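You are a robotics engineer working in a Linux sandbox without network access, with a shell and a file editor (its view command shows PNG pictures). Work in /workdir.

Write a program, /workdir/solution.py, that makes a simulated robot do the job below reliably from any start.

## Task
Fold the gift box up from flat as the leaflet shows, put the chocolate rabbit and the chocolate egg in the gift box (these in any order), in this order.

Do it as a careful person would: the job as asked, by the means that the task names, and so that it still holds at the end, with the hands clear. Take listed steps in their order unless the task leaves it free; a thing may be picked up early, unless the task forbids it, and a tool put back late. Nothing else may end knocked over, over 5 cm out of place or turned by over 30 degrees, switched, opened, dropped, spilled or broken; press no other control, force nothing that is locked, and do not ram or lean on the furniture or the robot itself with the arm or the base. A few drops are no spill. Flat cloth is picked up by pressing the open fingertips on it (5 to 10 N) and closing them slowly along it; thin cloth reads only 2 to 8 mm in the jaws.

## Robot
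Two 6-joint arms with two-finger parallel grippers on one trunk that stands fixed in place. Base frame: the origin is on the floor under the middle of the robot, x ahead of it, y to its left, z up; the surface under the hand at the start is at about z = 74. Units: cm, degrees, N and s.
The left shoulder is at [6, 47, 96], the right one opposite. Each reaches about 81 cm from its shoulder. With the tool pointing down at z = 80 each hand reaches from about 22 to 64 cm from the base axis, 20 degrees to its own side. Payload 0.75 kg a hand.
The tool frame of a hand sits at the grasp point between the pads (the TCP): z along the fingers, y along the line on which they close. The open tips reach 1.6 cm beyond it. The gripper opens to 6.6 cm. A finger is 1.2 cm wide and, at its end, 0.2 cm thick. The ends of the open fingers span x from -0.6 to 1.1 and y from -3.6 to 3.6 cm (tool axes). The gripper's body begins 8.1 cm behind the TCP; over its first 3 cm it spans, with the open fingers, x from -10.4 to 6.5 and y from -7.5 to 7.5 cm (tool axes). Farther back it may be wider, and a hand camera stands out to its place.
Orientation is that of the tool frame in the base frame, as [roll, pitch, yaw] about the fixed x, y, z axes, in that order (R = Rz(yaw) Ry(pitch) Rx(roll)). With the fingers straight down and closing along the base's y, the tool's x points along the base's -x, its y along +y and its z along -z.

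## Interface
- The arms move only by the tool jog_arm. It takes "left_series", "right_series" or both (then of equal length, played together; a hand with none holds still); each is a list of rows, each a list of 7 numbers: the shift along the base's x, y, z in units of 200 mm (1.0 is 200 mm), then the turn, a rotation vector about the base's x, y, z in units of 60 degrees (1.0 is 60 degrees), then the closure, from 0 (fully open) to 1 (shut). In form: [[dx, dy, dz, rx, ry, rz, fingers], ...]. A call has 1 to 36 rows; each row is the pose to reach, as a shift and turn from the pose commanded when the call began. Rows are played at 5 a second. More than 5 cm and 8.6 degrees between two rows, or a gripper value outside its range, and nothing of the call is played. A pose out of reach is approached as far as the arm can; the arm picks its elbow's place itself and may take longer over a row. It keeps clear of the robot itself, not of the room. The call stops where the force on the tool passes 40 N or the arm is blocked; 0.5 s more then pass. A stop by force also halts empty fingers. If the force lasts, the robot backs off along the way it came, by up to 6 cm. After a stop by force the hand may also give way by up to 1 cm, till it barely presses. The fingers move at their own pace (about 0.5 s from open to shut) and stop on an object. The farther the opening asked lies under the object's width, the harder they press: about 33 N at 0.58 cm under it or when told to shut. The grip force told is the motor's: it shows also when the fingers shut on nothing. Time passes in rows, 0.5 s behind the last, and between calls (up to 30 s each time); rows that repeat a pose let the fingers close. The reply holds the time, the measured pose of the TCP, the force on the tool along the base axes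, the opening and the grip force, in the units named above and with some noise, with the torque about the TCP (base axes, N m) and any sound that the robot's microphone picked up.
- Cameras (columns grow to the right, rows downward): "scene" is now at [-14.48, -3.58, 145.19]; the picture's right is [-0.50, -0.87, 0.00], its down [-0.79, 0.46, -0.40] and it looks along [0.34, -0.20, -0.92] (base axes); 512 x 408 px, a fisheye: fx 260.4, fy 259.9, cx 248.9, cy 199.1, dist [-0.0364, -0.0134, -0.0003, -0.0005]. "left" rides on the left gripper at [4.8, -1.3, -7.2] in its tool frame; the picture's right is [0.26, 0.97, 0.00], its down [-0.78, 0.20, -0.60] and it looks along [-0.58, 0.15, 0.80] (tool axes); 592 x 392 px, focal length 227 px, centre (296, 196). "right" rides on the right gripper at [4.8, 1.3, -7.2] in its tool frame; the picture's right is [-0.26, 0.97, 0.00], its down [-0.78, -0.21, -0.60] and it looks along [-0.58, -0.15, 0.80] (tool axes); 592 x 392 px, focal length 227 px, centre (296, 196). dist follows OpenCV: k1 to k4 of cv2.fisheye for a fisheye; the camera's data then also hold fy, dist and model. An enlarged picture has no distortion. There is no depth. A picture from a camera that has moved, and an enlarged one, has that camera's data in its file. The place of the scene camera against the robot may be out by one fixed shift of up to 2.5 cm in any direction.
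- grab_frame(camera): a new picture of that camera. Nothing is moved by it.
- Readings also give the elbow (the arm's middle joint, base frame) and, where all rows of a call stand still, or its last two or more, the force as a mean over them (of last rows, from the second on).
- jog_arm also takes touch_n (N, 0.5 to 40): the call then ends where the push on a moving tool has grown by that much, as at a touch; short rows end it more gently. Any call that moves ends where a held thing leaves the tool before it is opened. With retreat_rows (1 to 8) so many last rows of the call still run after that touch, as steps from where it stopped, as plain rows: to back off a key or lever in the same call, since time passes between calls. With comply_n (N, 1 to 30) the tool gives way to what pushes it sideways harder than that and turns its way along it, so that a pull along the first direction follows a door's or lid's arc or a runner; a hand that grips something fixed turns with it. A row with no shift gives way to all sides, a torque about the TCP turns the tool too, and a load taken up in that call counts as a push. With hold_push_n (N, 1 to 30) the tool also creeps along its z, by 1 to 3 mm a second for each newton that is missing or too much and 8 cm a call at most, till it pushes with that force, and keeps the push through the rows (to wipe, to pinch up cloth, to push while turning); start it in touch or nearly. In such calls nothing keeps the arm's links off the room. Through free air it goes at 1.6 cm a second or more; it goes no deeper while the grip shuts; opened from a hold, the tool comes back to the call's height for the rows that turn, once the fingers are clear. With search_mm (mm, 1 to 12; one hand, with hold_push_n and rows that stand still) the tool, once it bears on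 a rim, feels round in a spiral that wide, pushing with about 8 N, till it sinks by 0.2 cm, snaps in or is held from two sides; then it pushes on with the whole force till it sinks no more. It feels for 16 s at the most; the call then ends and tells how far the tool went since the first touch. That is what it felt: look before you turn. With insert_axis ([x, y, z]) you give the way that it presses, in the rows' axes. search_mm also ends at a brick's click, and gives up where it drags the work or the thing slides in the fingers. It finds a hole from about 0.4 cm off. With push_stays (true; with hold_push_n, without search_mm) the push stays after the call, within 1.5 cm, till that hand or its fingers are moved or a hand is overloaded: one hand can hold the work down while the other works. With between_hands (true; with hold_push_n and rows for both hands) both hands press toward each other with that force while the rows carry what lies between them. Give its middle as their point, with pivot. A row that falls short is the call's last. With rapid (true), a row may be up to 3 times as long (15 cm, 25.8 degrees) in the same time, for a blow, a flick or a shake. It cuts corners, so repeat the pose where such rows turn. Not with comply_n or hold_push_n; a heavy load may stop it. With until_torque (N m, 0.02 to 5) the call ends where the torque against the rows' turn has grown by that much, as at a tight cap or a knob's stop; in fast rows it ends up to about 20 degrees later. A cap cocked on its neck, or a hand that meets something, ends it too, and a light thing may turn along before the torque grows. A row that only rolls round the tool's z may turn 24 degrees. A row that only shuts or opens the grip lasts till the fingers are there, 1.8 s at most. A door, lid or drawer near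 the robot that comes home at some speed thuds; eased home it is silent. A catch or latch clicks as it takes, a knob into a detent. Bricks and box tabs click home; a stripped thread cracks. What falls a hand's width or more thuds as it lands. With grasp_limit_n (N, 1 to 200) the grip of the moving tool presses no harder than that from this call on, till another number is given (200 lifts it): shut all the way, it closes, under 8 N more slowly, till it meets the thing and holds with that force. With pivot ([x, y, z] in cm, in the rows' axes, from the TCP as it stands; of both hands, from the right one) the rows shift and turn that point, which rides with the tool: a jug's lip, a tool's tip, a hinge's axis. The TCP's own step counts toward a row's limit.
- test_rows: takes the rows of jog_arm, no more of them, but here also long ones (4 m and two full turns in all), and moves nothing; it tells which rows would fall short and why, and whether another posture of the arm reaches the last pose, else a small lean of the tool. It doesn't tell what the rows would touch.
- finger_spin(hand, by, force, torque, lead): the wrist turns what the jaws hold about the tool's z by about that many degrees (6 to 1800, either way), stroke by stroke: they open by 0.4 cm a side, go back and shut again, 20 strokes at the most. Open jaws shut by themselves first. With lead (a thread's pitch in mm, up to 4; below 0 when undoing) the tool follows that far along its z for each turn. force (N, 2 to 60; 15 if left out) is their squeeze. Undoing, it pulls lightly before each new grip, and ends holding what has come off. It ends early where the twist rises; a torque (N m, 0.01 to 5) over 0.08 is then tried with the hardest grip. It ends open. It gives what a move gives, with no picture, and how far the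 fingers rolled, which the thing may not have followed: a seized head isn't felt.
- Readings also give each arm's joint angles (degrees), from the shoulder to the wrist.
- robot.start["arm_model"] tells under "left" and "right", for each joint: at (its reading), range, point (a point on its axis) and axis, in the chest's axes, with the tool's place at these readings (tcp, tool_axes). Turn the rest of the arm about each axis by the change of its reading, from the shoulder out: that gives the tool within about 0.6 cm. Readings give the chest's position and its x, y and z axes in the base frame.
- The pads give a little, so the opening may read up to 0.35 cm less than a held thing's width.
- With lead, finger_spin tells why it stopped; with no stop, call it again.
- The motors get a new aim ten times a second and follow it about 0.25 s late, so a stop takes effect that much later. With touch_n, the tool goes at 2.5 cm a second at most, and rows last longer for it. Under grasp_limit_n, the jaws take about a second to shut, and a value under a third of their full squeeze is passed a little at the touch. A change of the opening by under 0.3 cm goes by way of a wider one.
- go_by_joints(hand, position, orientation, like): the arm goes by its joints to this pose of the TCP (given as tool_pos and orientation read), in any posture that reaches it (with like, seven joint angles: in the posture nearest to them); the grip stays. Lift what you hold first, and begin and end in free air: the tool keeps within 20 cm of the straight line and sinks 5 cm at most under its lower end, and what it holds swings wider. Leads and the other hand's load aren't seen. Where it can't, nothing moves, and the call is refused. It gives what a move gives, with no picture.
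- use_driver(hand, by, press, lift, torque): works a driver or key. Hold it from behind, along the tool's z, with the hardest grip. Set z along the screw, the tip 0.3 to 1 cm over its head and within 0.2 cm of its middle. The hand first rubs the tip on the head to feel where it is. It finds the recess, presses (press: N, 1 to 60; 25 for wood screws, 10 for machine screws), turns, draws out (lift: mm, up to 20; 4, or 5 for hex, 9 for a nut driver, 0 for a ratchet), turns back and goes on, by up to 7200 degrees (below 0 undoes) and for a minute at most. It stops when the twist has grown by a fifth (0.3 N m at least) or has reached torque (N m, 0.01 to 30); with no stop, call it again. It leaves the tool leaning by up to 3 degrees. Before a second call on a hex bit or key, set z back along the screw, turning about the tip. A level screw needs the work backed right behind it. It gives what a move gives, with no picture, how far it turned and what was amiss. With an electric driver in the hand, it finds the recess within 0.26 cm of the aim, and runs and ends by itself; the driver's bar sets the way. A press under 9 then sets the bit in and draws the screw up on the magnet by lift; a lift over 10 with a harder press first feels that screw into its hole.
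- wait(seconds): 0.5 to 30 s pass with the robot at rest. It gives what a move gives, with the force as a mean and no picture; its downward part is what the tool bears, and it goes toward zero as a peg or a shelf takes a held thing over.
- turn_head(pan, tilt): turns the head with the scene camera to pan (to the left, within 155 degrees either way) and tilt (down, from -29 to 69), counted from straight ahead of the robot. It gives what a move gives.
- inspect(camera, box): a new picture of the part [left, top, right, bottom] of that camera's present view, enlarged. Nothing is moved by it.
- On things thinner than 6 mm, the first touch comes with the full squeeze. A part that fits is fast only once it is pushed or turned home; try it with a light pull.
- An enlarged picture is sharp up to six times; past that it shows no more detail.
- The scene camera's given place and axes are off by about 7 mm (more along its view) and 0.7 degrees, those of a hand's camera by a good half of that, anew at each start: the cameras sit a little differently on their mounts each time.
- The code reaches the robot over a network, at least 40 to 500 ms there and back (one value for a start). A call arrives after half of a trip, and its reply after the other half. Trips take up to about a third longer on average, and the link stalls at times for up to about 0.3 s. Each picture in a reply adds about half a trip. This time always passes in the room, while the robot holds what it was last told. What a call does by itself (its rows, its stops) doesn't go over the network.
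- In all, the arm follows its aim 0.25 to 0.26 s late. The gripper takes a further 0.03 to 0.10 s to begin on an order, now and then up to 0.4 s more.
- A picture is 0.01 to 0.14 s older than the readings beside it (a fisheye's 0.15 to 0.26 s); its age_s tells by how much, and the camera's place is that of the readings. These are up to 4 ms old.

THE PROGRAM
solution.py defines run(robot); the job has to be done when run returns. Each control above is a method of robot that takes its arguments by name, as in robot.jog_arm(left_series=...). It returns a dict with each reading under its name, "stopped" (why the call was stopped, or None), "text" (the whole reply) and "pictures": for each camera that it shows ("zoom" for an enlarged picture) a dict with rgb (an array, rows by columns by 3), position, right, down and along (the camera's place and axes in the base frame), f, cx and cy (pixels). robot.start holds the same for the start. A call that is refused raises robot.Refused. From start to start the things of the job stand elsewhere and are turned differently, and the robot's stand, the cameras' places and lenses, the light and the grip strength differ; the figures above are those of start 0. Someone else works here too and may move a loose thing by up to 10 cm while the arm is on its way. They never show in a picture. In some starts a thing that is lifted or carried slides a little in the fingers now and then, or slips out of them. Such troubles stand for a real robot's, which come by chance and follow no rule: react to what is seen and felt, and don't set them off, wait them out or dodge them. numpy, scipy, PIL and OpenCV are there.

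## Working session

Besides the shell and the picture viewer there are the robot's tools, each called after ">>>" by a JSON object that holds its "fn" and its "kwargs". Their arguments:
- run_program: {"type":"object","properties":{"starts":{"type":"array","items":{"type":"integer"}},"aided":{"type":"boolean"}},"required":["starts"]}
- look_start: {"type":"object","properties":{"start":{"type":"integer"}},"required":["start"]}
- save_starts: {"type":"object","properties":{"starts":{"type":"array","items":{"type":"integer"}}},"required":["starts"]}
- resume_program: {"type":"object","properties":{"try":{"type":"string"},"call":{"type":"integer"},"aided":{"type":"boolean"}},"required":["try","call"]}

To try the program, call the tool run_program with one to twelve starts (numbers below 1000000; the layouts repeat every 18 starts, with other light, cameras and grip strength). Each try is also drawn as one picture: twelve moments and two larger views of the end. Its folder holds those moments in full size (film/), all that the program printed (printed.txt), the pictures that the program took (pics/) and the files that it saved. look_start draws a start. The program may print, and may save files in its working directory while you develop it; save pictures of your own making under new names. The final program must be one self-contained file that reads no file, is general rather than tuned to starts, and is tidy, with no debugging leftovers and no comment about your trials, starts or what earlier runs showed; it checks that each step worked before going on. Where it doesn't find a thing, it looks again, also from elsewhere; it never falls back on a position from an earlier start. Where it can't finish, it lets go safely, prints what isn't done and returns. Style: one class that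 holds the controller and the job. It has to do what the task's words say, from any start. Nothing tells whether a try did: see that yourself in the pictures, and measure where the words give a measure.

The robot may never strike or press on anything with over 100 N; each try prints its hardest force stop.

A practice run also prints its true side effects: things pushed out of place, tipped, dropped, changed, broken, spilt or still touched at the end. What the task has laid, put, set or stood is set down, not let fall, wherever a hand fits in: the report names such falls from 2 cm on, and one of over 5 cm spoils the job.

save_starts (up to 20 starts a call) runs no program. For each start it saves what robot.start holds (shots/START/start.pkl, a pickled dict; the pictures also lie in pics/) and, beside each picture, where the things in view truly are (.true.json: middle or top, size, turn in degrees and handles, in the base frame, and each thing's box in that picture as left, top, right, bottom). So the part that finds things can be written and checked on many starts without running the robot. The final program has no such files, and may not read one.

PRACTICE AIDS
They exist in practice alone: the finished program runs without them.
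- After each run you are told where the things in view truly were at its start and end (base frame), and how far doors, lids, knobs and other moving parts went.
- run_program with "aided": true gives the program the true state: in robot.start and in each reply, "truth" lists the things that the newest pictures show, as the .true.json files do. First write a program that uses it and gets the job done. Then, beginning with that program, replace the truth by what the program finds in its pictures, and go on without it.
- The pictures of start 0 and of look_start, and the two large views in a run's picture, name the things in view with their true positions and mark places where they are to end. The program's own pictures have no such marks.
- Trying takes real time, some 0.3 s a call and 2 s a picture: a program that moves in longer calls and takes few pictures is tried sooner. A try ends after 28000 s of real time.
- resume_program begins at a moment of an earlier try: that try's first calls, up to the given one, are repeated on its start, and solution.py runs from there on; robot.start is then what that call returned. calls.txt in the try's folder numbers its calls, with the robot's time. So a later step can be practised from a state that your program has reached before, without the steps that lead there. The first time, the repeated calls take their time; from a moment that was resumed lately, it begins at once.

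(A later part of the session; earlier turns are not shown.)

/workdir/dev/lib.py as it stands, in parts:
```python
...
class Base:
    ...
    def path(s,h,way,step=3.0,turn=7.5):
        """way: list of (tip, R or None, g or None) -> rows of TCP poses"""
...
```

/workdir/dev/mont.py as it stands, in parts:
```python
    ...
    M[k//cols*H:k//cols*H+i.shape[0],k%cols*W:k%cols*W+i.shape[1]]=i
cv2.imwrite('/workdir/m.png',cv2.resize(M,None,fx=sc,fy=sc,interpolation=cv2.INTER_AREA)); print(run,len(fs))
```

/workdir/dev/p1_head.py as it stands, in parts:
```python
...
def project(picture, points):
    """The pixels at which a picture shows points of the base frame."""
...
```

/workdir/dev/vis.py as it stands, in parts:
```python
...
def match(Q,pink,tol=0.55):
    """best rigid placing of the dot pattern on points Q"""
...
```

>>> {"fn": "run_program", "kwargs": {"starts": [3,8,17], "aided": true}}

```text
start 3: the program ran to its end; ended at 463 s after 239 calls; force stops 1, the hardest at 40 N; side effects: favour left side is still touched; favour left inner is still touched; picture: runs/069_start3/film.png
truly, at the start (base frame, cm): gift box middle [45.9, 3.8, 74.1], turned -70.0 degrees; chocolate rabbit middle [54.0, 38.2, 77.9], turned -67.0 degrees; gift box inside top [46.2, 3.9, 74.3], turned -70.0 degrees; chocolate egg middle [36.2, -21.5, 75.5], turned -137.0 degrees; gift box left inner wall middle [39.9, 19.9, 74.1], turned to 0.0 degrees (shut 90.0, open 0.0); gift box left wall top middle [40.9, 17.4, 74.1], turned to 0.0 degrees (shut 90.0, open 0.0); gift box left outer wall middle [41.8, 14.8, 74.1], turned to 0.0 degrees (shut 90.0, open 0.0); gift box left front ear middle [33.9, 11.8, 74.1], turned to 0.0 degrees (shut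 90.0, open 0.0); gift box left back ear middle [49.7, 17.7, 74.1], turned to 0.0 degrees (shut 90.0, open 0.0); gift box front wall middle [37.8, 0.8, 74.1], turned to 0.0 degrees (shut 90.0, open 0.0); gift box right front ear middle [42.0, -10.1, 74.1], turned to 0.0 degrees (shut 90.0, open 0.0); gift box back wall middle [53.9, 6.8, 74.1], turned to 0.0 degrees (shut 90.0, open 0.0); gift box right outer wall middle [49.9, -7.2, 74.1], turned to 0.0 degrees (shut 90.0, open 0.0); gift box right wall top middle [50.9, -9.8, 74.1], turned to 0.0 degrees (shut 90.0, open 0.0); gift box right inner wall middle [51.8, -12.3, 74.1], turned to 0.0 degrees (shut 90.0, open 0.0)
truly, at the end (base frame, cm): gift box middle [38.0, 5.1, 74.1], turned -90.0 degrees; chocolate rabbit middle [54.0, 38.2, 77.9], turned -67.0 degrees; gift box inside top [38.4, 5.1, 74.3], turned -90.0 degrees; chocolate egg middle [36.2, -21.5, 75.5], turned -137.0 degrees; gift box left wall top middle [38.0, 14.0, 79.1], turned to 65.2 degrees (shut 90.0, open 0.0); gift box left inner wall middle [38.0, 11.5, 78.5], turned to 42.0 degrees (shut 90.0, open 0.0); gift box left outer wall middle [38.0, 14.4, 76.6], turned to 91.5 degrees (shut 90.0, open 0.0); gift box left back ear middle [41.9, 13.7, 76.8], turned to 99.1 degrees (shut 90.0, open 0.0); gift box left front ear middle [34.2, 13.1, 76.6], turned to 113.0 degrees (shut 90.0, open 0.0); gift box right front ear middle [34.4, -3.8, 76.6], turned to 91.3 degrees (shut 90.0, open 0.0); gift box right back ear middle [42.0, -4.6, 76.8], turned to 72.9 degrees (shut 90.0, open 0.0); gift box front wall middle [31.7, 5.1, 76.6], turned to 85.5 degrees (shut 90.0, open 0.0); gift box right outer wall middle [38.0, -6.6, 74.2], turned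 to 0.1 degrees (shut 90.0, open 0.0); gift box back wall middle [44.5, 5.1, 76.5], turned to 82.0 degrees (shut 90.0, open 0.0); gift box right wall top middle [38.0, -9.3, 74.2], turned to 0.2 degrees (shut 90.0, open 0.0); gift box right inner wall middle [38.0, -12.0, 74.2], turned to 0.0 degrees (shut 90.0, open 0.0)
truly, parts that move: gift box left inner wall turns from 90 (shut) to 0 (open) degrees: 0 at the start, 0 to 42 on the way, 42 at the end; gift box left wall top turns from 90 (shut) to 0 (open) degrees: 0 at the start, 0 to 142.2 on the way, 65.2 at the end; gift box left outer wall turns from 90 (shut) to 0 (open) degrees: 0 at the start, -0.1 to 92.2 on the way, 91.5 at the end; gift box left front ear turns from 90 (shut) to 0 (open) degrees: 0 at the start, -0.2 to 164.3 on the way, 113 at the end; gift box left back ear turns from 90 (shut) to 0 (open) degrees: 0 at the start, -0.2 to 162.5 on the way, 99.1 at the end; gift box front wall turns from 90 (shut) to 0 (open) degrees: 0 at the start, 0 to 131.2 on the way, 85.5 at the end; gift box right front ear turns from 90 (shut) to 0 (open) degrees: 0 at the start, -0.1 to 165.3 on the way, 91.3 at the end; gift box back wall turns from 90 (shut) to 0 (open) degrees: 0 at the start, 0 to 134.1 on the way, 82 at the end
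ERR stopped in row 7 (left hand): the force on the tool passed its limit at 40 N (the readings are from after the stop); the commanded pose is now the measured one

start 8: the program ran to its end; ended at 576 s after 325 calls; force stops 0; side effects: none; picture: runs/069_start8/film.png
truly, at the start (base frame, cm): gift box middle [36.4, -4.1, 74.1], turned 53.0 degrees; chocolate rabbit middle [59.9, 17.3, 77.9], turned -30.0 degrees; gift box inside top [36.1, -3.9, 74.3], turned 53.0 degrees; chocolate egg middle [49.3, -38.0, 75.5], turned -99.0 degrees; boxwood ball middle [39.5, 83.0, 78.6], turned -90.0 degrees; boxwood ball middle [44.7, 83.0, 78.6], turned -90.0 degrees; wooden egg middle [30.3, 80.0, 76.4], turned -90.0 degrees; boxwood ball middle [49.9, 83.0, 78.6], turned -90.0 degrees; gift box left front ear middle [36.1, -18.5, 74.1], turned to 0.0 degrees (shut 90.0, open 0.0); wooden carrot middle [39.5, 89.0, 78.5], turned -90.0 degrees; wooden egg middle [30.3, 87.0, 76.4], turned -90.0 degrees; gift box left outer wall middle [29.3, -13.5, 74.1], turned to 0.0 degrees (shut 90.0, open 0.0); wooden carrot middle [44.7, 89.0, 78.5], turned -90.0 degrees; gift box left wall top middle [27.7, -15.7, 74.1], turned to 0.0 degrees (shut 90.0, open 0.0); boxwood ball middle [55.1, 83.0, 78.6], turned -90.0 degrees; gift box left inner wall middle [26.1, -17.8, 74.1], turned to 0.0 degrees (shut 90.0, open 0.0)
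truly, at the end (base frame, cm): gift box middle [38.1, 4.0, 74.1], turned 90.0 degrees; chocolate rabbit middle [59.9, 17.3, 77.9], turned -30.0 degrees; gift box inside top [37.7, 4.0, 74.3], turned 90.0 degrees; chocolate egg middle [49.3, -38.0, 75.5], turned -99.0 degrees; gift box right wall top middle [38.2, 13.0, 79.1], turned to 70.5 degrees (shut 90.0, open 0.0); gift box left wall top middle [38.1, -5.0, 79.1], turned to 70.2 degrees (shut 90.0, open 0.0); gift box right outer wall middle [38.2, 13.4, 76.6], turned to 89.5 degrees (shut 90.0, open 0.0); gift box left outer wall middle [38.1, -5.3, 76.6], turned to 89.7 degrees (shut 90.0, open 0.0); gift box right inner wall middle [38.2, 12.5, 76.8], turned to 105.4 degrees (shut 90.0, open 0.0); gift box left inner wall middle [38.1, -4.6, 76.8], turned to 107.6 degrees (shut 90.0, open 0.0); gift box left back ear middle [34.7, -5.0, 76.4], turned to 89.6 degrees (shut 90.0, open 0.0); gift box left front ear middle [41.6, -5.0, 76.4], turned to 89.6 degrees (shut 90.0, open 0.0); gift box right front ear middle [41.6, 13.0, 76.4], turned to 89.5 degrees (shut 90.0, open 0.0); gift box back wall middle [32.0, 4.0, 76.6], turned to 90.2 degrees (shut 90.0, open 0.0); gift box front wall middle [44.3, 4.0, 76.6], turned to 90.5 degrees (shut 90.0, open 0.0); leaflet middle [70.0, -10.6, 87.3], turned -87.0 degrees
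truly, parts that move: gift box left front ear turns from 90 (shut) to 0 (open) degrees: 0 at the start, -5.1 to 165.2 on the way, 89.6 at the end; gift box left outer wall turns from 90 (shut) to 0 (open) degrees: 0 at the start, -0.1 to 91.1 on the way, 89.7 at the end; gift box left wall top turns from 90 (shut) to 0 (open) degrees: 0 at the start, 0 to 145.7 on the way, 70.2 at the end; gift box left inner wall turns from 90 (shut) to 0 (open) degrees: 0 at the start, 0 to 108.3 on the way, 107.6 at the end; gift box front wall turns from 90 (shut) to 0 (open) degrees: 0 at the start, 0 to 136.9 on the way, 90.5 at the end; gift box right back ear turns from 90 (shut) to 0 (open) degrees: 0 at the start, -11.5 to 166.5 on the way, 89.5 at the end; gift box left back ear turns from 90 (shut) to 0 (open) degrees: 0 at the start, -11.5 to 165.3 on the way, 89.6 at the end; gift box right inner wall turns from 90 (shut) to 0 (open) degrees: 0 at the start, -0.1 to 110.1 on the way, 105.4 at the end

start 17: the program ran to its end; ended at 600 s after 314 calls; force stops 0; side effects: none; picture: runs/069_start17/film.png
truly, at the start (base frame, cm): gift box middle [36.3, 0.4, 74.1], turned -71.0 degrees; chocolate rabbit middle [39.2, 32.3, 77.9], turned 11.0 degrees; gift box inside top [36.7, 0.5, 74.3], turned -71.0 degrees; chocolate egg middle [33.7, -41.1, 75.5], turned 172.0 degrees; gift box right inner wall middle [42.0, -15.8, 74.1], turned to 0.0 degrees (shut 90.0, open 0.0); gift box right wall top middle [41.1, -13.3, 74.1], turned to 0.0 degrees (shut 90.0, open 0.0); gift box right front ear middle [32.2, -13.4, 74.1], turned to 0.0 degrees (shut 90.0, open 0.0); gift box right outer wall middle [40.2, -10.7, 74.1], turned to 0.0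 degrees (shut 90.0, open 0.0); leaflet middle [60.9, -16.0, 87.3], turned -88.0 degrees; gift box left wall top middle [31.5, 14.1, 74.1], turned to 0.0 degrees (shut 90.0, open 0.0); gift box left outer wall middle [32.4, 11.5, 74.1], turned to 0.0 degrees (shut 90.0, open 0.0); gift box left inner wall middle [30.6, 16.6, 74.1], turned to 0.0 degrees (shut 90.0, open 0.0); gift box right back ear middle [48.1, -7.9, 74.1], turned to 0.0 degrees (shut 90.0, open 0.0); gift box left back ear middle [40.4, 14.2, 74.1], turned to 0.0 degrees (shut 90.0, open 0.0); gift box left front ear middle [24.5, 8.6, 74.1], turned to 0.0 degrees (shut 90.0, open 0.0); gift box front wall middle [28.2, -2.4, 74.1], turned to 0.0 degrees (shut 90.0, open 0.0)
truly, at the end (base frame, cm): gift box middle [37.3, 3.6, 74.1], turned -88.0 degrees; chocolate rabbit middle [39.2, 32.3, 77.9], turned 11.0 degrees; gift box inside top [37.7, 3.6, 74.3], turned -88.0 degrees; chocolate egg middle [33.7, -41.1, 75.5], turned 172.0 degrees; gift box right wall top middle [37.8, -8.6, 78.1], turned to 83.7 degrees (shut 90.0, open 0.0); gift box right inner wall middle [37.7, -6.0, 78.8], turned to 34.1 degrees (shut 90.0, open 0.0); gift box left wall top middle [36.9, 12.6, 79.0], turned to 82.3 degrees (shut 90.0, open 0.0); gift box right outer wall middle [37.8, -7.3, 76.0], turned to 49.5 degrees (shut 90.0, open 0.0); gift box left outer wall middle [36.9, 13.0, 76.6], turned to 89.4 degrees (shut 90.0, open 0.0); gift box left inner wall middle [36.9, 12.3, 76.7], turned to 96.7 degrees (shut 90.0, open 0.0); gift box left back ear middle [40.4, 12.8, 76.5], turned to 89.5 degrees (shut 90.0, open 0.0); gift box right front ear middle [34.2, -5.6, 76.5], turned to 88.8 degrees (shut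 90.0, open 0.0); gift box right back ear middle [41.2, -5.3, 76.5], turned to 88.6 degrees (shut 90.0, open 0.0); leaflet middle [60.9, -16.0, 87.3], turned -88.0 degrees; gift box front wall middle [31.1, 3.4, 76.6], turned to 89.5 degrees (shut 90.0, open 0.0); gift box back wall middle [43.5, 3.9, 76.6], turned to 89.5 degrees (shut 90.0, open 0.0)
truly, parts that move: gift box right inner wall turns from 90 (shut) to 0 (open) degrees: 0 at the start, 0 to 72.3 on the way, 34.1 at the end; gift box right wall top turns from 90 (shut) to 0 (open) degrees: 0 at the start, 0 to 145 on the way, 83.7 at the end; gift box right front ear turns from 90 (shut) to 0 (open) degrees: 0 at the start, -11.1 to 163.8 on the way, 88.8 at the end; gift box right outer wall turns from 90 (shut) to 0 (open) degrees: 0 at the start, 0 to 91.2 on the way, 49.5 at the end; gift box left wall top turns from 90 (shut) to 0 (open) degrees: 0 at the start, 0 to 145.2 on the way, 82.3 at the end; gift box left outer wall turns from 90 (shut) to 0 (open) degrees: 0 at the start, -0.1 to 91.2 on the way, 89.4 at the end; gift box left inner wall turns from 90 (shut) to 0 (open) degrees: 0 at the start, 0 to 109 on the way, 96.7 at the end; gift box right back ear turns from 90 (shut) to 0 (open) degrees: 0 at the start, -1.5 to 161.6 on the way, 88.6 at the end
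```

```bash
cd /workdir && cat > dev/lg.sh <<'E'
#!/bin/bash
# lg.sh run [grep]: compact log
R=$(ls -d /workdir/runs/$1* | head -1); sed -e 's/\[ */[/g' -e 's/  */ /g' -e 's/ \]/]/g' -e 's/, 74.1\]/]/' $R/log.txt
E
cat > dev/brief.py <<'E'
import sys,re,glob
# one line per step: the range and final value of each hinge that changed, stops and clicks
for R in sorted(glob.glob('/workdir/runs/'+sys.argv[1]+'*')):
    print('##',R.split('/')[-1]); out=[]; cur=None
    for l in open(R+'/log.txt'):
        l=re.sub(r'\s+',' ',l.strip()).replace('[ ','[')
        if l.startswith('=='): cur=[l[3:],{},[]]; out.append(cur); continue
        if cur is None: continue
        for k,v in re.findall(r'\b([A-Z]{2,3})=(-?\d+)',l): cur[1].setdefault(k,[]).append(int(v))
        if re.match(r'STOP|ERR|gap|heard|cal|A,C|note',l): cur[2].append(l[:110].replace('heard','').replace('stopped in ',''))
        m=re.search(r'(rabbit|egg)=\S+ \S+ \S+',l)
        if m: cur[1][m.group(1)]=m.group(0)
        m=re.search(r'look.*err (\[.*?\] \S+)',l)
        if m: cur[1]['err']='e'+m.group(1)
    for n,d,x in out:
        print(n,*[v if isinstance(v,str) else f"{k}={str(max(v))+'>' if max(v)>v[-1]+3 else ''}{v[-1]}" for k,v in d.items()],*dict.fromkeys(x))
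E
chmod +x dev/lg.sh; python3 dev/brief.py 069
```

```text
## 069_start17
survey() #0 egg=[33.7, -41.1, 75.5]172,0 e[1. -0.5] 0.3
calibrate() #7 e[-0. -0.3] 0.3 cal [-4. 2.5 2.6] [-0.6 0.3 2. ] cal [7.4 0.5 -9.3] [-0.2 -0.1 5.7] A,C = 34.75 36.5
drag(array([34.8, 4. , 74. ]), np.float64(2.0)) #26 e[0. -0.3] -0.0
crease(1,) #35 FW=33>9 BW=5>1 ROW=2 e[-0.1 -0.3] -0.2
drag(array([36.5, 4. , 74. ]), np.float64(2.0)) #55 ROW=0 e[-0. -0.3] -0.4
crease(-1,) #64 BW=31>9 FW=23>13 LOW=2 ROW=2 e[-0.1 -0.3] 0.6
raise_wall(-1,) #84 FW=138>83 ROW=0 LFE=-1 RFE=-1 e[-0. -0.3] 0.1 gap 0.2 gap -0.2 gap 0.1
drag(array([34.8, 4. , 74. ]), np.float64(2.0)) #105 LOW=0 e[-0. -0.3] 0.4
raise_wall(1,) #114 BW=135>80 e[0. -0.3] -0.1 gap 0.2 gap 0.3
drag(array([36.5, 4. , 74. ]), np.float64(2.0)) #135 e[0. -0.2] -0.2
fold_ears(1, (1, -1)) #144 LBE=165>72 BW=74 LFE=162>90 FW=85>75 e[-0.1 -0.3] -0.3
fold_ears(-1, (-1, 1)) #169 RBE=161>71 BW=79>66 RFE=164>91 FW=88>75 e[-0.1 -0.3] -0.3
right_walls(1,) #194 BW=87>80 FW=89>83 e[-0.1 -0.3] -0.3
curl_flap(1,) #209 LIW=20>8 LWT=142>86 LOW=8>0 LBE=93 LFE=90
lift_end(1,) #230 LIW=6 LOW=42>19 LWT=73
roll_end(1,) #236 LOW=91>87 LBE=99>89 LFE=98>89 LIW=50 LWT=99 BW=86 FW=86
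latch(1,) #248 LIW=109>99 BW=84 FW=84 LWT=80 LOW=90 : click, click
seat(1,) #253 LWT=82 e[-0. -0.3] 0.4
curl_flap(-1,) #261 LIW=97 RIW=18>7 ROW=9>0 RWT=141>86 RBE=90
lift_end(-1,) #282 RIW=3 ROW=39>18 RWT=74
roll_end(-1,) #288 ROW=88 RIW=51>47 RWT=99 RBE=110>89 RFE=110>89 BW=89 FW=89 STOP row 5 (right hand): the held thing left the tool; the commanded pose is now the measured one
latch(-1,) #301 RIW=72>34 RWT=96>81 ROW=51
seat(-1,) #306 RWT=84 ROW=50 e[-0.1 -0.3] 0.6
## 069_start3
survey() #0 egg=[36.2, -21.5, 75.5]-137,0 e[0.7 0.9] 1.3
calibrate() #8 e[-0.2 0.4] 1.3 cal [-8. -1.2 3.2] [0.4 0.5 -3.3] cal [-1.5 2.5 9.9] [1.1 -0.1 -0.6] A,C = 36.5 36.5
drag(array([36.5, 4. , 74. ]), 0) #27 e[-0.2 0.3] 1.1
drag(array([36.5, 4. , 74. ]), 0) #36 e[-0.1 0.3] 1.3
crease(1,) #45 BW=5>1 FW=18>8 ROW=2 e[-0.1 0.3] 0.9
crease(-1,) #65 BW=32>9 FW=22>12 LOW=2 e[-0.2 0.2] 0.9
raise_wall(-1,) #85 FW=128>77 ROW=0 e[-0.2 0.3] 1.5 gap -0.0
drag(array([36.5, 4. , 74. ]), 0) #106 LOW=0 e[-0.1 0.3] 0.9
raise_wall(1,) #115 BW=134>80 e[-0.2 0.3] 1.4
fold_ears(1, (1, -1)) #136 LBE=162>76 BW=77>67 LFE=164>92 FW=72 e[-0.1 0.3] 1.3
fold_ears(-1, (-1, 1)) #161 BW=76>64 RBE=165>73 RFE=165>92 FW=76>70 e[-0.1 0.3] 1.4
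right_walls(1,) #186 BW=89>80 FW=86>78 e[-0.1 0.3] 1.4
curl_flap(1,) #201 LIW=21>8 LWT=138>84 LOW=9>0 LBE=90
lift_end(1,) #222 LIW=5 LOW=41>17 LWT=71
roll_end(1,) #228 LOW=92 LIW=42 LWT=79>65 LFE=113 FW=86 LBE=107>99 BW=83 STOP row 7 (left hand): the force on the tool passed its limit at 40 N (the readings are from after ERR roll_end row 7 (left hand): the force on the tool passed its limit at 40 N (the readings are fr
## 069_start8
survey() #0 egg=[49.3, -38.0, 75.5]-99,0 e[-1.7 0.8] 0.1
calibrate() #8 e[0.1 -0.1] 0.1 cal [-4. -4.6 9.1] [-0.5 -0.4 2.7] cal [-7.1 0.4 5.7] [0.5 -0.5 0.3] A,C = 36.5 36.5
drag(array([36.5, 4. , 74. ]), 0) #27 e[0.1 -0. ] -0.4
drag(array([36.5, 4. , 74. ]), 0) #36 e[0.1 -0. ] 0.4
drag(array([36.5, 4. , 74. ]), 0) #45 e[0. -0.1] -0.3
crease(1,) #54 BW=34>8 FW=5>1 LOW=2 ROW=2 e[0. -0.1] 0.6
crease(-1,) #74 BW=24>14 FW=32>10 e[0. -0.1] 0.5
drag(array([36.5, 4. , 74. ]), 0) #94 LOW=0 ROW=0 e[0. -0.1] 0.2
raise_wall(-1,) #103 BW=138>83 LBE=-1 RBE=-1 e[0.1 0. ] 0.3 gap -0.3 gap 0.3
drag(array([36.5, 4. , 74. ]), 0) #124 e[0.1 -0. ] 0.0
raise_wall(1,) #133 FW=135>81 LFE=-1 RFE=-1 e[0. -0.] 0.2 gap -0.0 gap 0.1
fold_ears(1, (1, -1)) #154 RFE=165>72 FW=76>65 BW=88>76 RBE=166>92 e[0.1 -0.1] 0.2
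fold_ears(-1, (-1, 1)) #179 FW=76>66 LFE=165>72 LBE=165>91 BW=83>74 e[0.1 -0.1] 0.3
right_walls(1,) #204 FW=86>82 BW=90>83 e[0.1 -0.1] 0.3
curl_flap(1,) #219 RIW=20>8 RWT=142>86 ROW=7>1 RFE=91 RBE=92
lift_end(1,) #240 RIW=5 ROW=44>20 RWT=73
roll_end(1,) #246 ROW=91 RBE=104>93 RFE=102>91 FW=88 RIW=50 RWT=99 BW=89 STOP row 3 (left hand): the held thing left the tool; the commanded pose is now the measured one
latch(1,) #259 RBE=90 RIW=108 ROW=89 BW=84 FW=84 RWT=76>70
seat(1,) #264 e[0.1 -0. ] 0.5
curl_flap(-1,) #272 LIW=20>8 LWT=142>86 LOW=7>0 LFE=90 LBE=91
lift_end(-1,) #293 LWT=83>75 LIW=6 LOW=39>18 RIW=107
roll_end(-1,) #299 LOW=89 LWT=99 LIW=51 LBE=109>92 LFE=113>93 BW=91 FW=92 STOP row 7 (right hand): the held thing left the tool; the commanded pose is now the measured one
latch(-1,) #312 LBE=90 LFE=90 LIW=108 LWT=79>70
seat(-1,) #317 e[0.1 -0.1] 0.0
```

```bash
cd /workdir && echo 3; dev/lg.sh 069_start3 | sed -n '/== curl_flap(1/,$p' | awk 'NR>=3&&NR<=7 || NR>22' | cut -c1-150; echo 8; dev/lg.sh 069_start8 | sed -n '/== roll_end(1/,/== seat(1/p' | cut -c1-150; echo 17;  dev/lg.sh 069_start17 | sed -n '/== roll_end(1/,/== seat(1/p;/== roll_end(-1/,/== seat(-1/p' | cut -c1-150
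```

```text
3
#203 l[0.1 20.6 1.3] e[0.1 -0. -0.2] F8 w6.6
#204 r[0.1 3.3 1.5] e[0.1 0. -0.] F6 w0.0
#205 r[0. 3.1 0.9] e[0. -0.2 0.6] F20 w0.0 box=[37.9, 5.2]-90,0
#206 r[-0. 3. 0.8] e[-0. -0.3 0.5] F28 w0.0
#207 r[-0. 3. 0.9] e[-0. -0.3 0.6] F19 w0.0
#223 l[0.1 14. 5.] e[0.1 -0.2 -0.] F16 w4.0
#224 l[0.2 14.1 2.2] e[0.2 -0. -0.] F17 w4.0
#225 l[0.2 14.2 2.2] e[0.2 0.1 -0.] F17 w0.2 LIW=5
#226 l[0.5 12.4 5.5] e[0.5 0.1 0.3] F19 w0.2 LOW=41 LWT=64
#227 l[0.3 13.4 4.4] e[0.3 0.1 0.3] F21 w0.2 LOW=26 LWT=71
#228 l[0.2 13.3 4.4] e[0.2 0. 0.3] F20 w5.2 LOW=17
== roll_end(1,) #228
#229 l[0.1 13.3 4.] e[0.1 0.1 -0.] F6 w6.5
#230 l[-0.1 12.9 2.6] e[-0.1 -0. 0.1] F14 w6.5
#231 l[0.1 9.6 3.8] e[0.1 -0.2 0.3] F11 w6.6 LOW=33
#232 l[-0.1 7.6 6.] e[-0.1 -0.1 0.] F13 w6.6 LOW=74
#233 l[0. 6.9 6.1] e[0. -0.2 0.] F13 w6.6 LOW=84
#234 l[0.1 8. 5.3] e[0.1 -0.1 -0.] F6 w4.1 LOW=81
#235 l[0.1 8. 4.3] e[0.1 -0.1 0.1] F9 w4.2 LIW=12 LOW=78 LWT=79
#236 l[0.2 7.7 4.1] e[0.2 -0.3 0.3] F16 w4.2 LFE=98 LIW=17 LOW=81 LWT=77
#237 l[0.3 7.5 3.9] e[0.3 -0.4 0.5] F7 w4.2 FW=80 LBE=98 LFE=106 LIW=19 LOW=86
#238 l[0.4 7.3 3.7] e[0.4 -0.5 0.7] F18 w4.2 BW=83 FW=84 LBE=107 LFE=116 LOW=92
 STOP stopped in row 7 (left hand): the force on the tool passed its limit at 40 N (the readings are from after the stop); the commanded pose is now t
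#239 l[0.8 7.4 3.8] e[0. 0. 0.] F2 w3.9 FW=86 LBE=99 LFE=113 LIW=42 LWT=65
ERR roll_end stopped in row 7 (left hand): the force on the tool passed its limit at 40 N (the readings are from after the stop); the commanded pose i
8
== roll_end(1,) #246
#247 l[0.2 13.3 3.9] e[0.2 0.1 -0.1] F6 w6.6
#248 l[0.3 12.9 2.5] e[0.3 -0. -0.] F14 w6.6
#249 l[0.1 9.7 3.8] e[0.1 -0.1 0.3] F10 w6.6 ROW=36
#250 l[0. 7.6 5.9] e[0. -0.1 -0.1] F13 w6.6 ROW=79
#251 l[0.1 7. 6.1] e[0.1 -0.2 0.] F16 w6.6 RBE=94 RFE=96 ROW=91
#252 l[0. 8.1 5.2] e[0. -0. -0.1] F5 w4.2 RBE=91 RFE=93 ROW=89
#253 l[-0. 8.2 3.9] e[-0. 0.2 -0.4] F8 w4.2 FW=84 RFE=91 RIW=18 ROW=82 RWT=86
 STOP stopped in row 3 (left hand): the held thing left the tool; the commanded pose is now the measured one
#255 l[0.2 8. 3.7] e[0.2 -0. -0.1] F16 w4.1 BW=86 FW=86 RBE=102 RFE=100 RIW=12 ROW=89 RWT=89
#256 l[0.1 7.7 3.4] e[0.1 -0.2 -0.1] F9 w4.1 BW=88 RBE=104 RFE=102 RIW=25 ROW=91 RWT=86
#257 l[-0.2 7.7 2.8] e[-0.2 -0.1 -0.2] F13 w4.1 BW=89 FW=88 RBE=95 RFE=94 RWT=99
#258 l[-0.1 7.8 1.9] e[-0.1 -0.2 0.] F15 w3.4 RBE=93 RIW=43
#259 l[-0. 7.7 1.] e[-0. -0.3 0.3] F13 w3.3 RFE=91 RIW=50
== latch(1,) #259
#260 l[0. 8. 0.9] e[0. -0.3 0.1] F9 w2.6 RBE=90 RIW=60 ROW=89
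#261 l[-0. 8.4 1.] e[-0. -0.3 0.3] F9 w1.8 BW=84 FW=84 RIW=92 RWT=76
#262 l[0.1 8.8 1.1] e[0.1 -0.2 0.3] F16 w0.8 RIW=110 RWT=70
#263 l[0.1 8.9 1.] e[0.1 -0.1 0.3] F14 w2.2 RIW=108
#264 l[0.2 8.9 8.7] e[0.2 -0.1 0.2] F10 w2.2
== seat(1,) #264
17
== roll_end(1,) #236
#237 l[0.1 13.3 3.9] e[0.1 0.1 -0.1] F6 w6.6
#238 l[0.1 13. 2.5] e[0.1 0.1 -0.] F14 w6.6
#239 l[0.1 9.8 3.6] e[0.1 -0. 0.] F11 w6.6 LOW=34
#240 l[0. 7.7 5.7] e[0. -0. -0.2] F13 w6.6 LOW=79
#241 l[0.1 7. 6.1] e[0.1 -0.1 -0.] F12 w6.6 LBE=99 LFE=95 LOW=91
#242 l[0.1 8.1 5.2] e[0.1 -0. -0.] F6 w4.1 LBE=95 LFE=90 LOW=89
#243 l[-0. 8.2 4.1] e[-0. 0.1 -0.2] F8 w4.2 LBE=92 LIW=10 LOW=86 LWT=80
#244 l[-0. 8. 3.6] e[-0. -0. -0.2] F14 w4.1 BW=83 LBE=97 LFE=92 LIW=16 LOW=89 LWT=82
#245 l[0. 7.8 3.3] e[0. -0. -0.1] F15 w4.1 LBE=99 LFE=98 LIW=26 LOW=91
#246 l[0.1 7.8 2.8] e[0.1 0. -0.2] F14 w4.1 BW=86 FW=86 LBE=89 LFE=89 LIW=23 LOW=87 LWT=97
#247 l[0.1 7.8 2.] e[0.1 -0.2 0.1] F15 w3.4 LIW=40 LWT=99
#248 l[0.2 7.8 1.] e[0.2 -0.2 0.2] F18 w3.4 LIW=50
== latch(1,) #248
#249 l[0.2 8.1 0.9] e[0.2 -0.2 0.1] F18 w2.5 LIW=61
#250 l[0.2 8.5 1.] e[0.2 -0.1 0.2] F16 w1.7 BW=84 FW=84 LIW=91 LWT=78
#251 l[0.2 8.9 1.] e[0.2 -0.1 0.3] F17 w0.9 box=[37.1, 3.6]-88,0 LIW=109 LOW=90 LWT=71
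 heard: click, click
#252 l[0.2 8.9 1.] e[0.2 -0.1 0.3] F11 w2.3 LIW=99 LWT=80
#253 l[0.3 9. 8.5] e[0.3 -0. 0.] F9 w2.3
== seat(1,) #253
== roll_end(-1,) #288
#289 r[-0. 13.2 3.9] e[-0. -0. -0.1] F5 w6.6
#290 r[0.1 12.9 2.4] e[0.1 0. -0.1] F15 w6.6
#291 r[-0. 9.7 3.5] e[-0. -0.1 0.] F11 w6.6 ROW=34
#292 r[0.1 7.7 5.7] e[0.1 -0.1 -0.3] F12 w6.6 ROW=75
#293 r[0. 6.8 6.3] e[0. -0.3 0.2] F10 w6.6 ROW=89
#294 r[-0.1 7.9 5.3] e[-0.1 -0.2 0.1] F5 w4.1 ROW=86
#295 r[-0.1 8.1 4.1] e[-0.1 0. -0.2] F7 w4.2 RIW=5 ROW=80 RWT=82
#296 r[0. 8.2 3.5] e[0. 0.1 -0.3] F13 w4.2 RBE=93 RFE=93 RIW=8 ROW=76 RWT=93
#297 r[-0.1 7.8 3.4] e[-0.1 -0. -0.] F19 w4.2 RBE=102 RFE=102 RIW=11 ROW=83 RWT=90
#298 r[-0.2 7.6 3.3] e[-0.2 -0.2 0.3] F19 w4.2 BW=87 FW=87 RBE=110 RFE=110 RIW=12 ROW=88 RWT=89
#299 r[-0.4 7.6 3.1] e[-0.4 -0.4 1.2] F21 w3.5 BW=89 FW=89 RIW=51 ROW=91 RWT=67
 STOP stopped in row 5 (right hand): the held thing left the tool; the commanded pose is now the measured one
#301 r[0.1 7.9 1.2] e[0.1 -0.1 0.5] F19 w3.4 RBE=89 RFE=89 RIW=47 ROW=88 RWT=99
== latch(-1,) #301
#302 r[-0.1 8.3 1.6] e[-0.1 0. 0.9] F25 w2.4 RIW=56
#303 r[-0.1 8.5 1.6] e[-0.1 -0.2 0.9] F26 w1.9 RIW=66 RWT=94
#304 r[-0.1 8.6 1.6] e[-0.1 -0.4 0.9] F30 w1.9 RIW=72 RWT=90
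#305 r[-0.1 8.8 1.7] e[-0.1 -0.2 1.] F13 w2.4 RIW=63 RWT=96
#306 r[-0.4 9. 9.4] e[-0.4 0. 0.9] F10 w2.3 RIW=34 ROW=51 RWT=81
== seat(-1,) #306
```

```bash
cd /workdir && for r in 3 8 17; do dev/lg.sh 069_start$r | grep -A6 "== curl_flap" | awk '/==/{n=0} {n++} n==5||n==6||n==7' | cut -c1-90; echo; done
```

```text
#205 r[0. 3.1 0.9] e[0. -0.2 0.6] F20 w0.0 box=[37.9, 5.2]-90,0
#206 r[-0. 3. 0.8] e[-0. -0.3 0.5] F28 w0.0
#207 r[-0. 3. 0.9] e[-0. -0.3 0.6] F19 w0.0

#223 r[0. 3. 0.8] e[0. -0.3 0.5] F21 w0.0 box=[37.5, 4.4]90,0
#224 r[0. 2.9 0.7] e[0. -0.4 0.4] F22 w0.0
#225 r[-0. 2.9 0.7] e[-0. -0.4 0.4] F19 w0.0
#276 l[-0. 3.1 0.7] e[-0. -0.2 0.4] F18 w0.0
#277 l[0.1 3. 0.7] e[0.1 -0.3 0.4] F30 w0.0 box=[38.0, 3.8]89,0
#278 l[0.1 3. 0.7] e[0.1 -0.3 0.4] F17 w0.0

#213 r[0.3 3.4 0.1] e[0.3 0.1 -0.2] F21 w0.0
#214 r[0.2 3.4 0.] e[0.2 0.1 -0.3] F24 w0.0
#215 r[0.2 3.4 0.] e[0.2 0.1 -0.3] F14 w0.0
#265 l[0. 3.3 0.5] e[0. -0. 0.2] F12 w0.0
#266 l[0.1 3.2 0.5] e[0.1 -0.1 0.2] F22 w0.0
#267 l[0.1 3.2 0.5] e[0.1 -0.1 0.2] F16 w0.0
```

```bash
cd /workdir
for r in 3 8 17; do dev/lg.sh 069_start$r | grep -A11 "== curl_flap" | awk '/==/{n=0} {n++} n==10||n==12' | cut -c1-90; dev/lg.sh 069_start$r | grep -A10 "== crease" | awk '/==/{n=0} {n++} n==9||n==11' | cut -c1-90;  echo; done; dev/lg.sh 069_start3 | sed -n '/== raise_wall(-1/,/== drag/p' | cut -c1-120 | sed -n '8,16p'
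```

```text
#210 l[0.2 19.4 0.1] e[0.2 0.2 0.1] F22 w6.6
#212 l[0.4 17.2 4.3] e[0.4 -0.3 0.4] F9 w6.6 LIW=21 LWT=36
#53 l[12.1 0.8 -0.2] e[0. 0. -0.2] F10 w6.5
#55 l[10.8 1. -0.1] e[-0. 0.2 0.] F16 w6.6 r[7.6 0.6 0.9] e[-0. -0.2 0.6] F21 w0.0
#73 r[12. 0.7 0.6] e[-0.1 -0.1 0.6] F16 w6.6
#75 r[10.4 0.9 0.6] e[-0.4 0.1 0.] F11 w6.6 l[7.4 0.8 0.3] e[-0.2 -0. -0.] F20 w0.0

#228 l[0.1 19.5 0.] e[0.1 0.3 0.1] F27 w6.6
#230 l[0.2 17.3 4.2] e[0.2 -0.4 0.3] F9 w6.6 RIW=20 RWT=34
#281 r[-0.1 19.6 0.1] e[-0.1 0.4 0.1] F24 w6.6
#283 r[-0.2 17.5 3.9] e[-0.2 -0.1 -0.] F8 w6.6 LIW=20 LWT=32
#62 l[12.3 0.6 0.6] e[0.2 -0.2 0.6] F15 w6.6
#64 l[10.9 1.2 0.7] e[0.1 0.4 0.] F35 w6.6 r[7.8 0.6 0.8] e[0.2 -0.2 0.5] F20 w0.0 box=[36
#82 r[12. 0.6 0.5] e[-0.1 -0.2 0.5] F17 w6.6
#84 r[10.5 0.7 0.5] e[-0.3 -0.1 -0.] F10 w6.6 l[7.8 0.7 0.8] e[0.2 -0.1 0.5] F19 w0.0 BW=1

#218 l[0.1 19.6 0.1] e[0.1 0.4 0.1] F30 w6.6
#220 l[0.2 17.4 4.1] e[0.2 -0.3 0.1] F10 w6.6 LIW=20 LWT=34
#270 r[-0. 19.5 -0.1] e[-0. 0.3 0.1] F23 w6.6
#272 r[-0. 17.3 3.8] e[-0. -0.3 -0.] F8 w6.6 RIW=18 ROW=5 RWT=31
#43 l[12.3 0.6 0.2] e[0.2 -0.2 0.2] F10 w6.6
#45 l[10.8 1.1 0.3] e[-0. 0.3 -0.] F22 w6.6 r[7.7 1. -0.] e[0.1 0.2 -0.3] F17 w0.0
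#72 r[12.2 0.8 -0.3] e[0.1 0. -0.3] F17 w6.6
#74 r[10.6 0.7 -0.2] e[-0.2 -0.1 0.1] F12 w6.6 l[7.6 0.8 0.5] e[-0. -0. 0.2] F18 w0.0 box=

#92 r[12. 2.8 0.6] e[0. -0.2 0.6] F24 w6.6
#93 r[12. 2.8 0.6] e[0. -0.2 0.6] F16 w6.6
#94 r[10.8 3.2 0.8] e[0. 0.2 -0.1] F15 w6.6
#95 r[10.2 3.1 1.3] e[-0.4 0.1 -0.] F11 w6.6 l[0.6 1.5 0.4] e[-0.1 -0. 0.1] F16 w0.0 FW=15
 gap -0.0
#96 r[8.7 3. 3.3] e[1. -0. -0.4] F27 w6.6 box=[37.5, 4.3]-88,0 FW=42
#97 r[4. 2.7 3.1] e[0.1 -0.3 0.2] F18 w6.6 FW=117
#98 r[3.6 2.7 2.8] e[0.3 -0.3 0.1] F17 w6.6 FW=128 ROW=0
#100 r[9.1 3. 3.5] e[0.1 0. -0.] F19 w6.6 l[1. 1.7 0.4] e[0.3 0.2 0.1] F9 w0.0 FW=77
```

```bash
cd /workdir && cat > dev/shots.py <<'E'
import pickle,glob,cv2,numpy as np,sys
def load(run):
    S=pickle.load(open(glob.glob('/workdir/runs/'+run+'*')[0]+'/shots.pkl','rb'))
    for s in S: s['pic']['rgb']=cv2.imdecode(s['pic']['rgb'],1)
    return S
def mont(ims,cols,sc=1,out='/workdir/m.png'):
    H=max(i.shape[0] for i in ims);W=max(i.shape[1] for i in ims); rows=(len(ims)+cols-1)//cols
    M=np.zeros((rows*H,cols*W,3),np.uint8)
    for k,i in enumerate(ims): M[k//cols*H:k//cols*H+i.shape[0],k%cols*W:k%cols*W+i.shape[1]]=i[...,::-1]
    cv2.imwrite(out,cv2.resize(M,None,fx=sc,fy=sc,interpolation=cv2.INTER_AREA))
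if __name__=='__main__':
    S=load(sys.argv[1]); S=eval('S['+sys.argv[4]+']') if len(sys.argv)>4 else S; ims=[]
    for s in S:
        i=s['pic']['rgb'].copy(); cv2.putText(i,f"{s['n']} {s['tag'][:22]}",(4,22),0,0.7,(0,255,0),2); ims.append(i)
    mont(ims,int(sys.argv[2]),float(sys.argv[3]))
E
python3 dev/shots.py 069_start17 3 0.9 "-6:"
```

```text
(no output)
```

View /workdir/m.png

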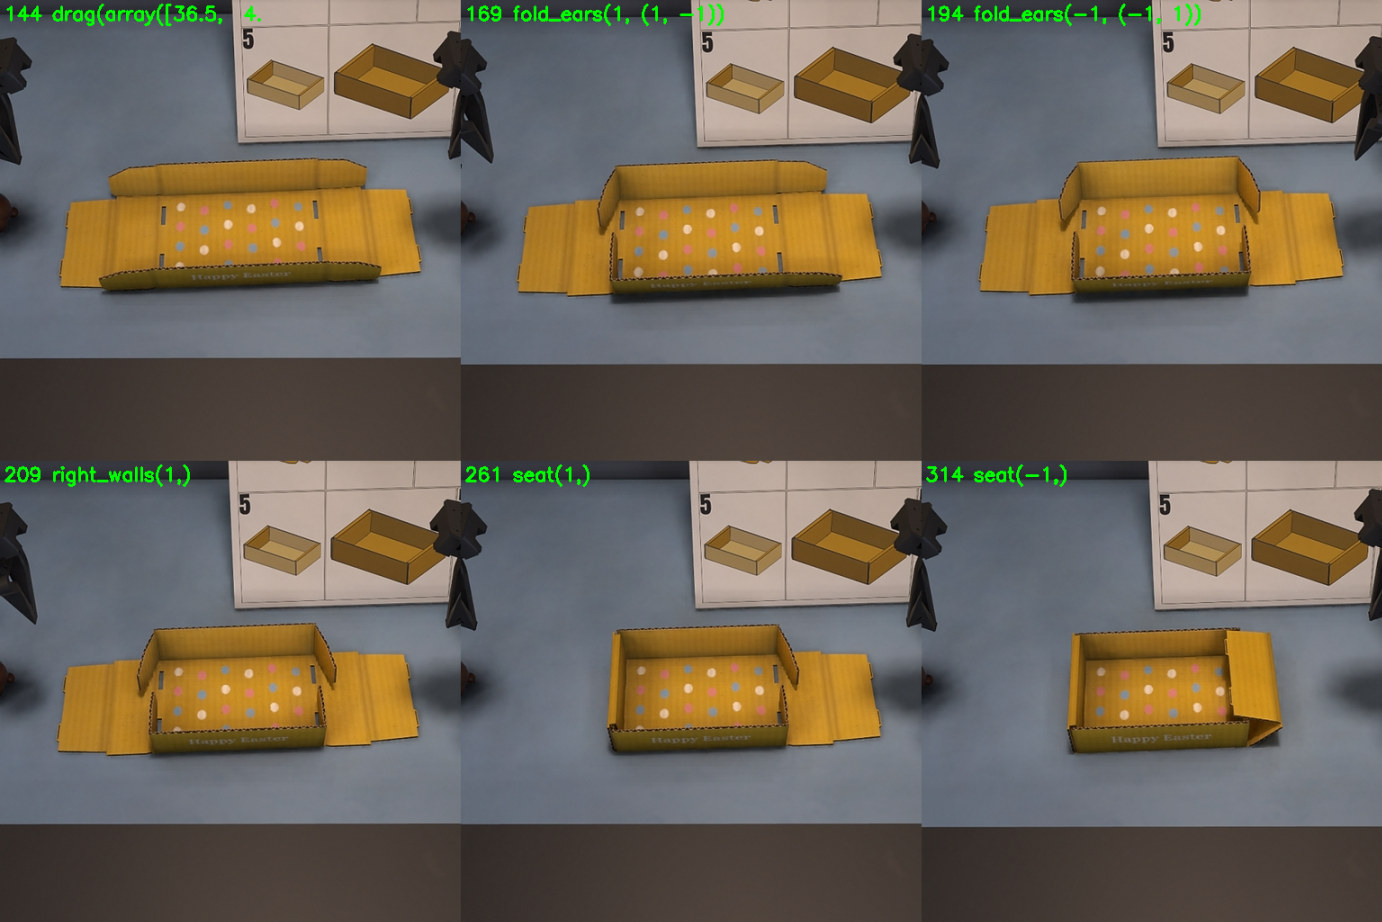

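```bash
cd /workdir && cat > /tmp/a.py <<'E'
import sys; sys.path.insert(0,'dev')
exec(open('dev/p1_head.py').read())
from shots import *
ims=[]
for r in ('069_start3','069_start8','069_start17'):
    S=load(r)
    for k,n in ((1,'left'),(-1,'right')):
        s=[s for s in S if s['kind']==n][0]; p=s['pic']; tcp,ax=s['poses'][k]
        i=cv2.resize(p['rgb'],None,fx=3,fy=3,interpolation=cv2.INTER_CUBIC)
        i=(255*(i/255.)**0.6).astype(np.uint8)
        for x in (-0.6,1.1):
            for y in (-3.3,3.3):
                u,v=(project(p,tcp+ax@[x,y,1.6])+0.5)*3; cv2.circle(i,(int(u),int(v)),4,(255,0,0) if x>0 else (0,255,0),-1)
        ims.append(np.ascontiguousarray(i[270:720,450:1350]))
mont(ims,2,0.8)
E
python3 /tmp/a.py
```

```text
(no output)
```

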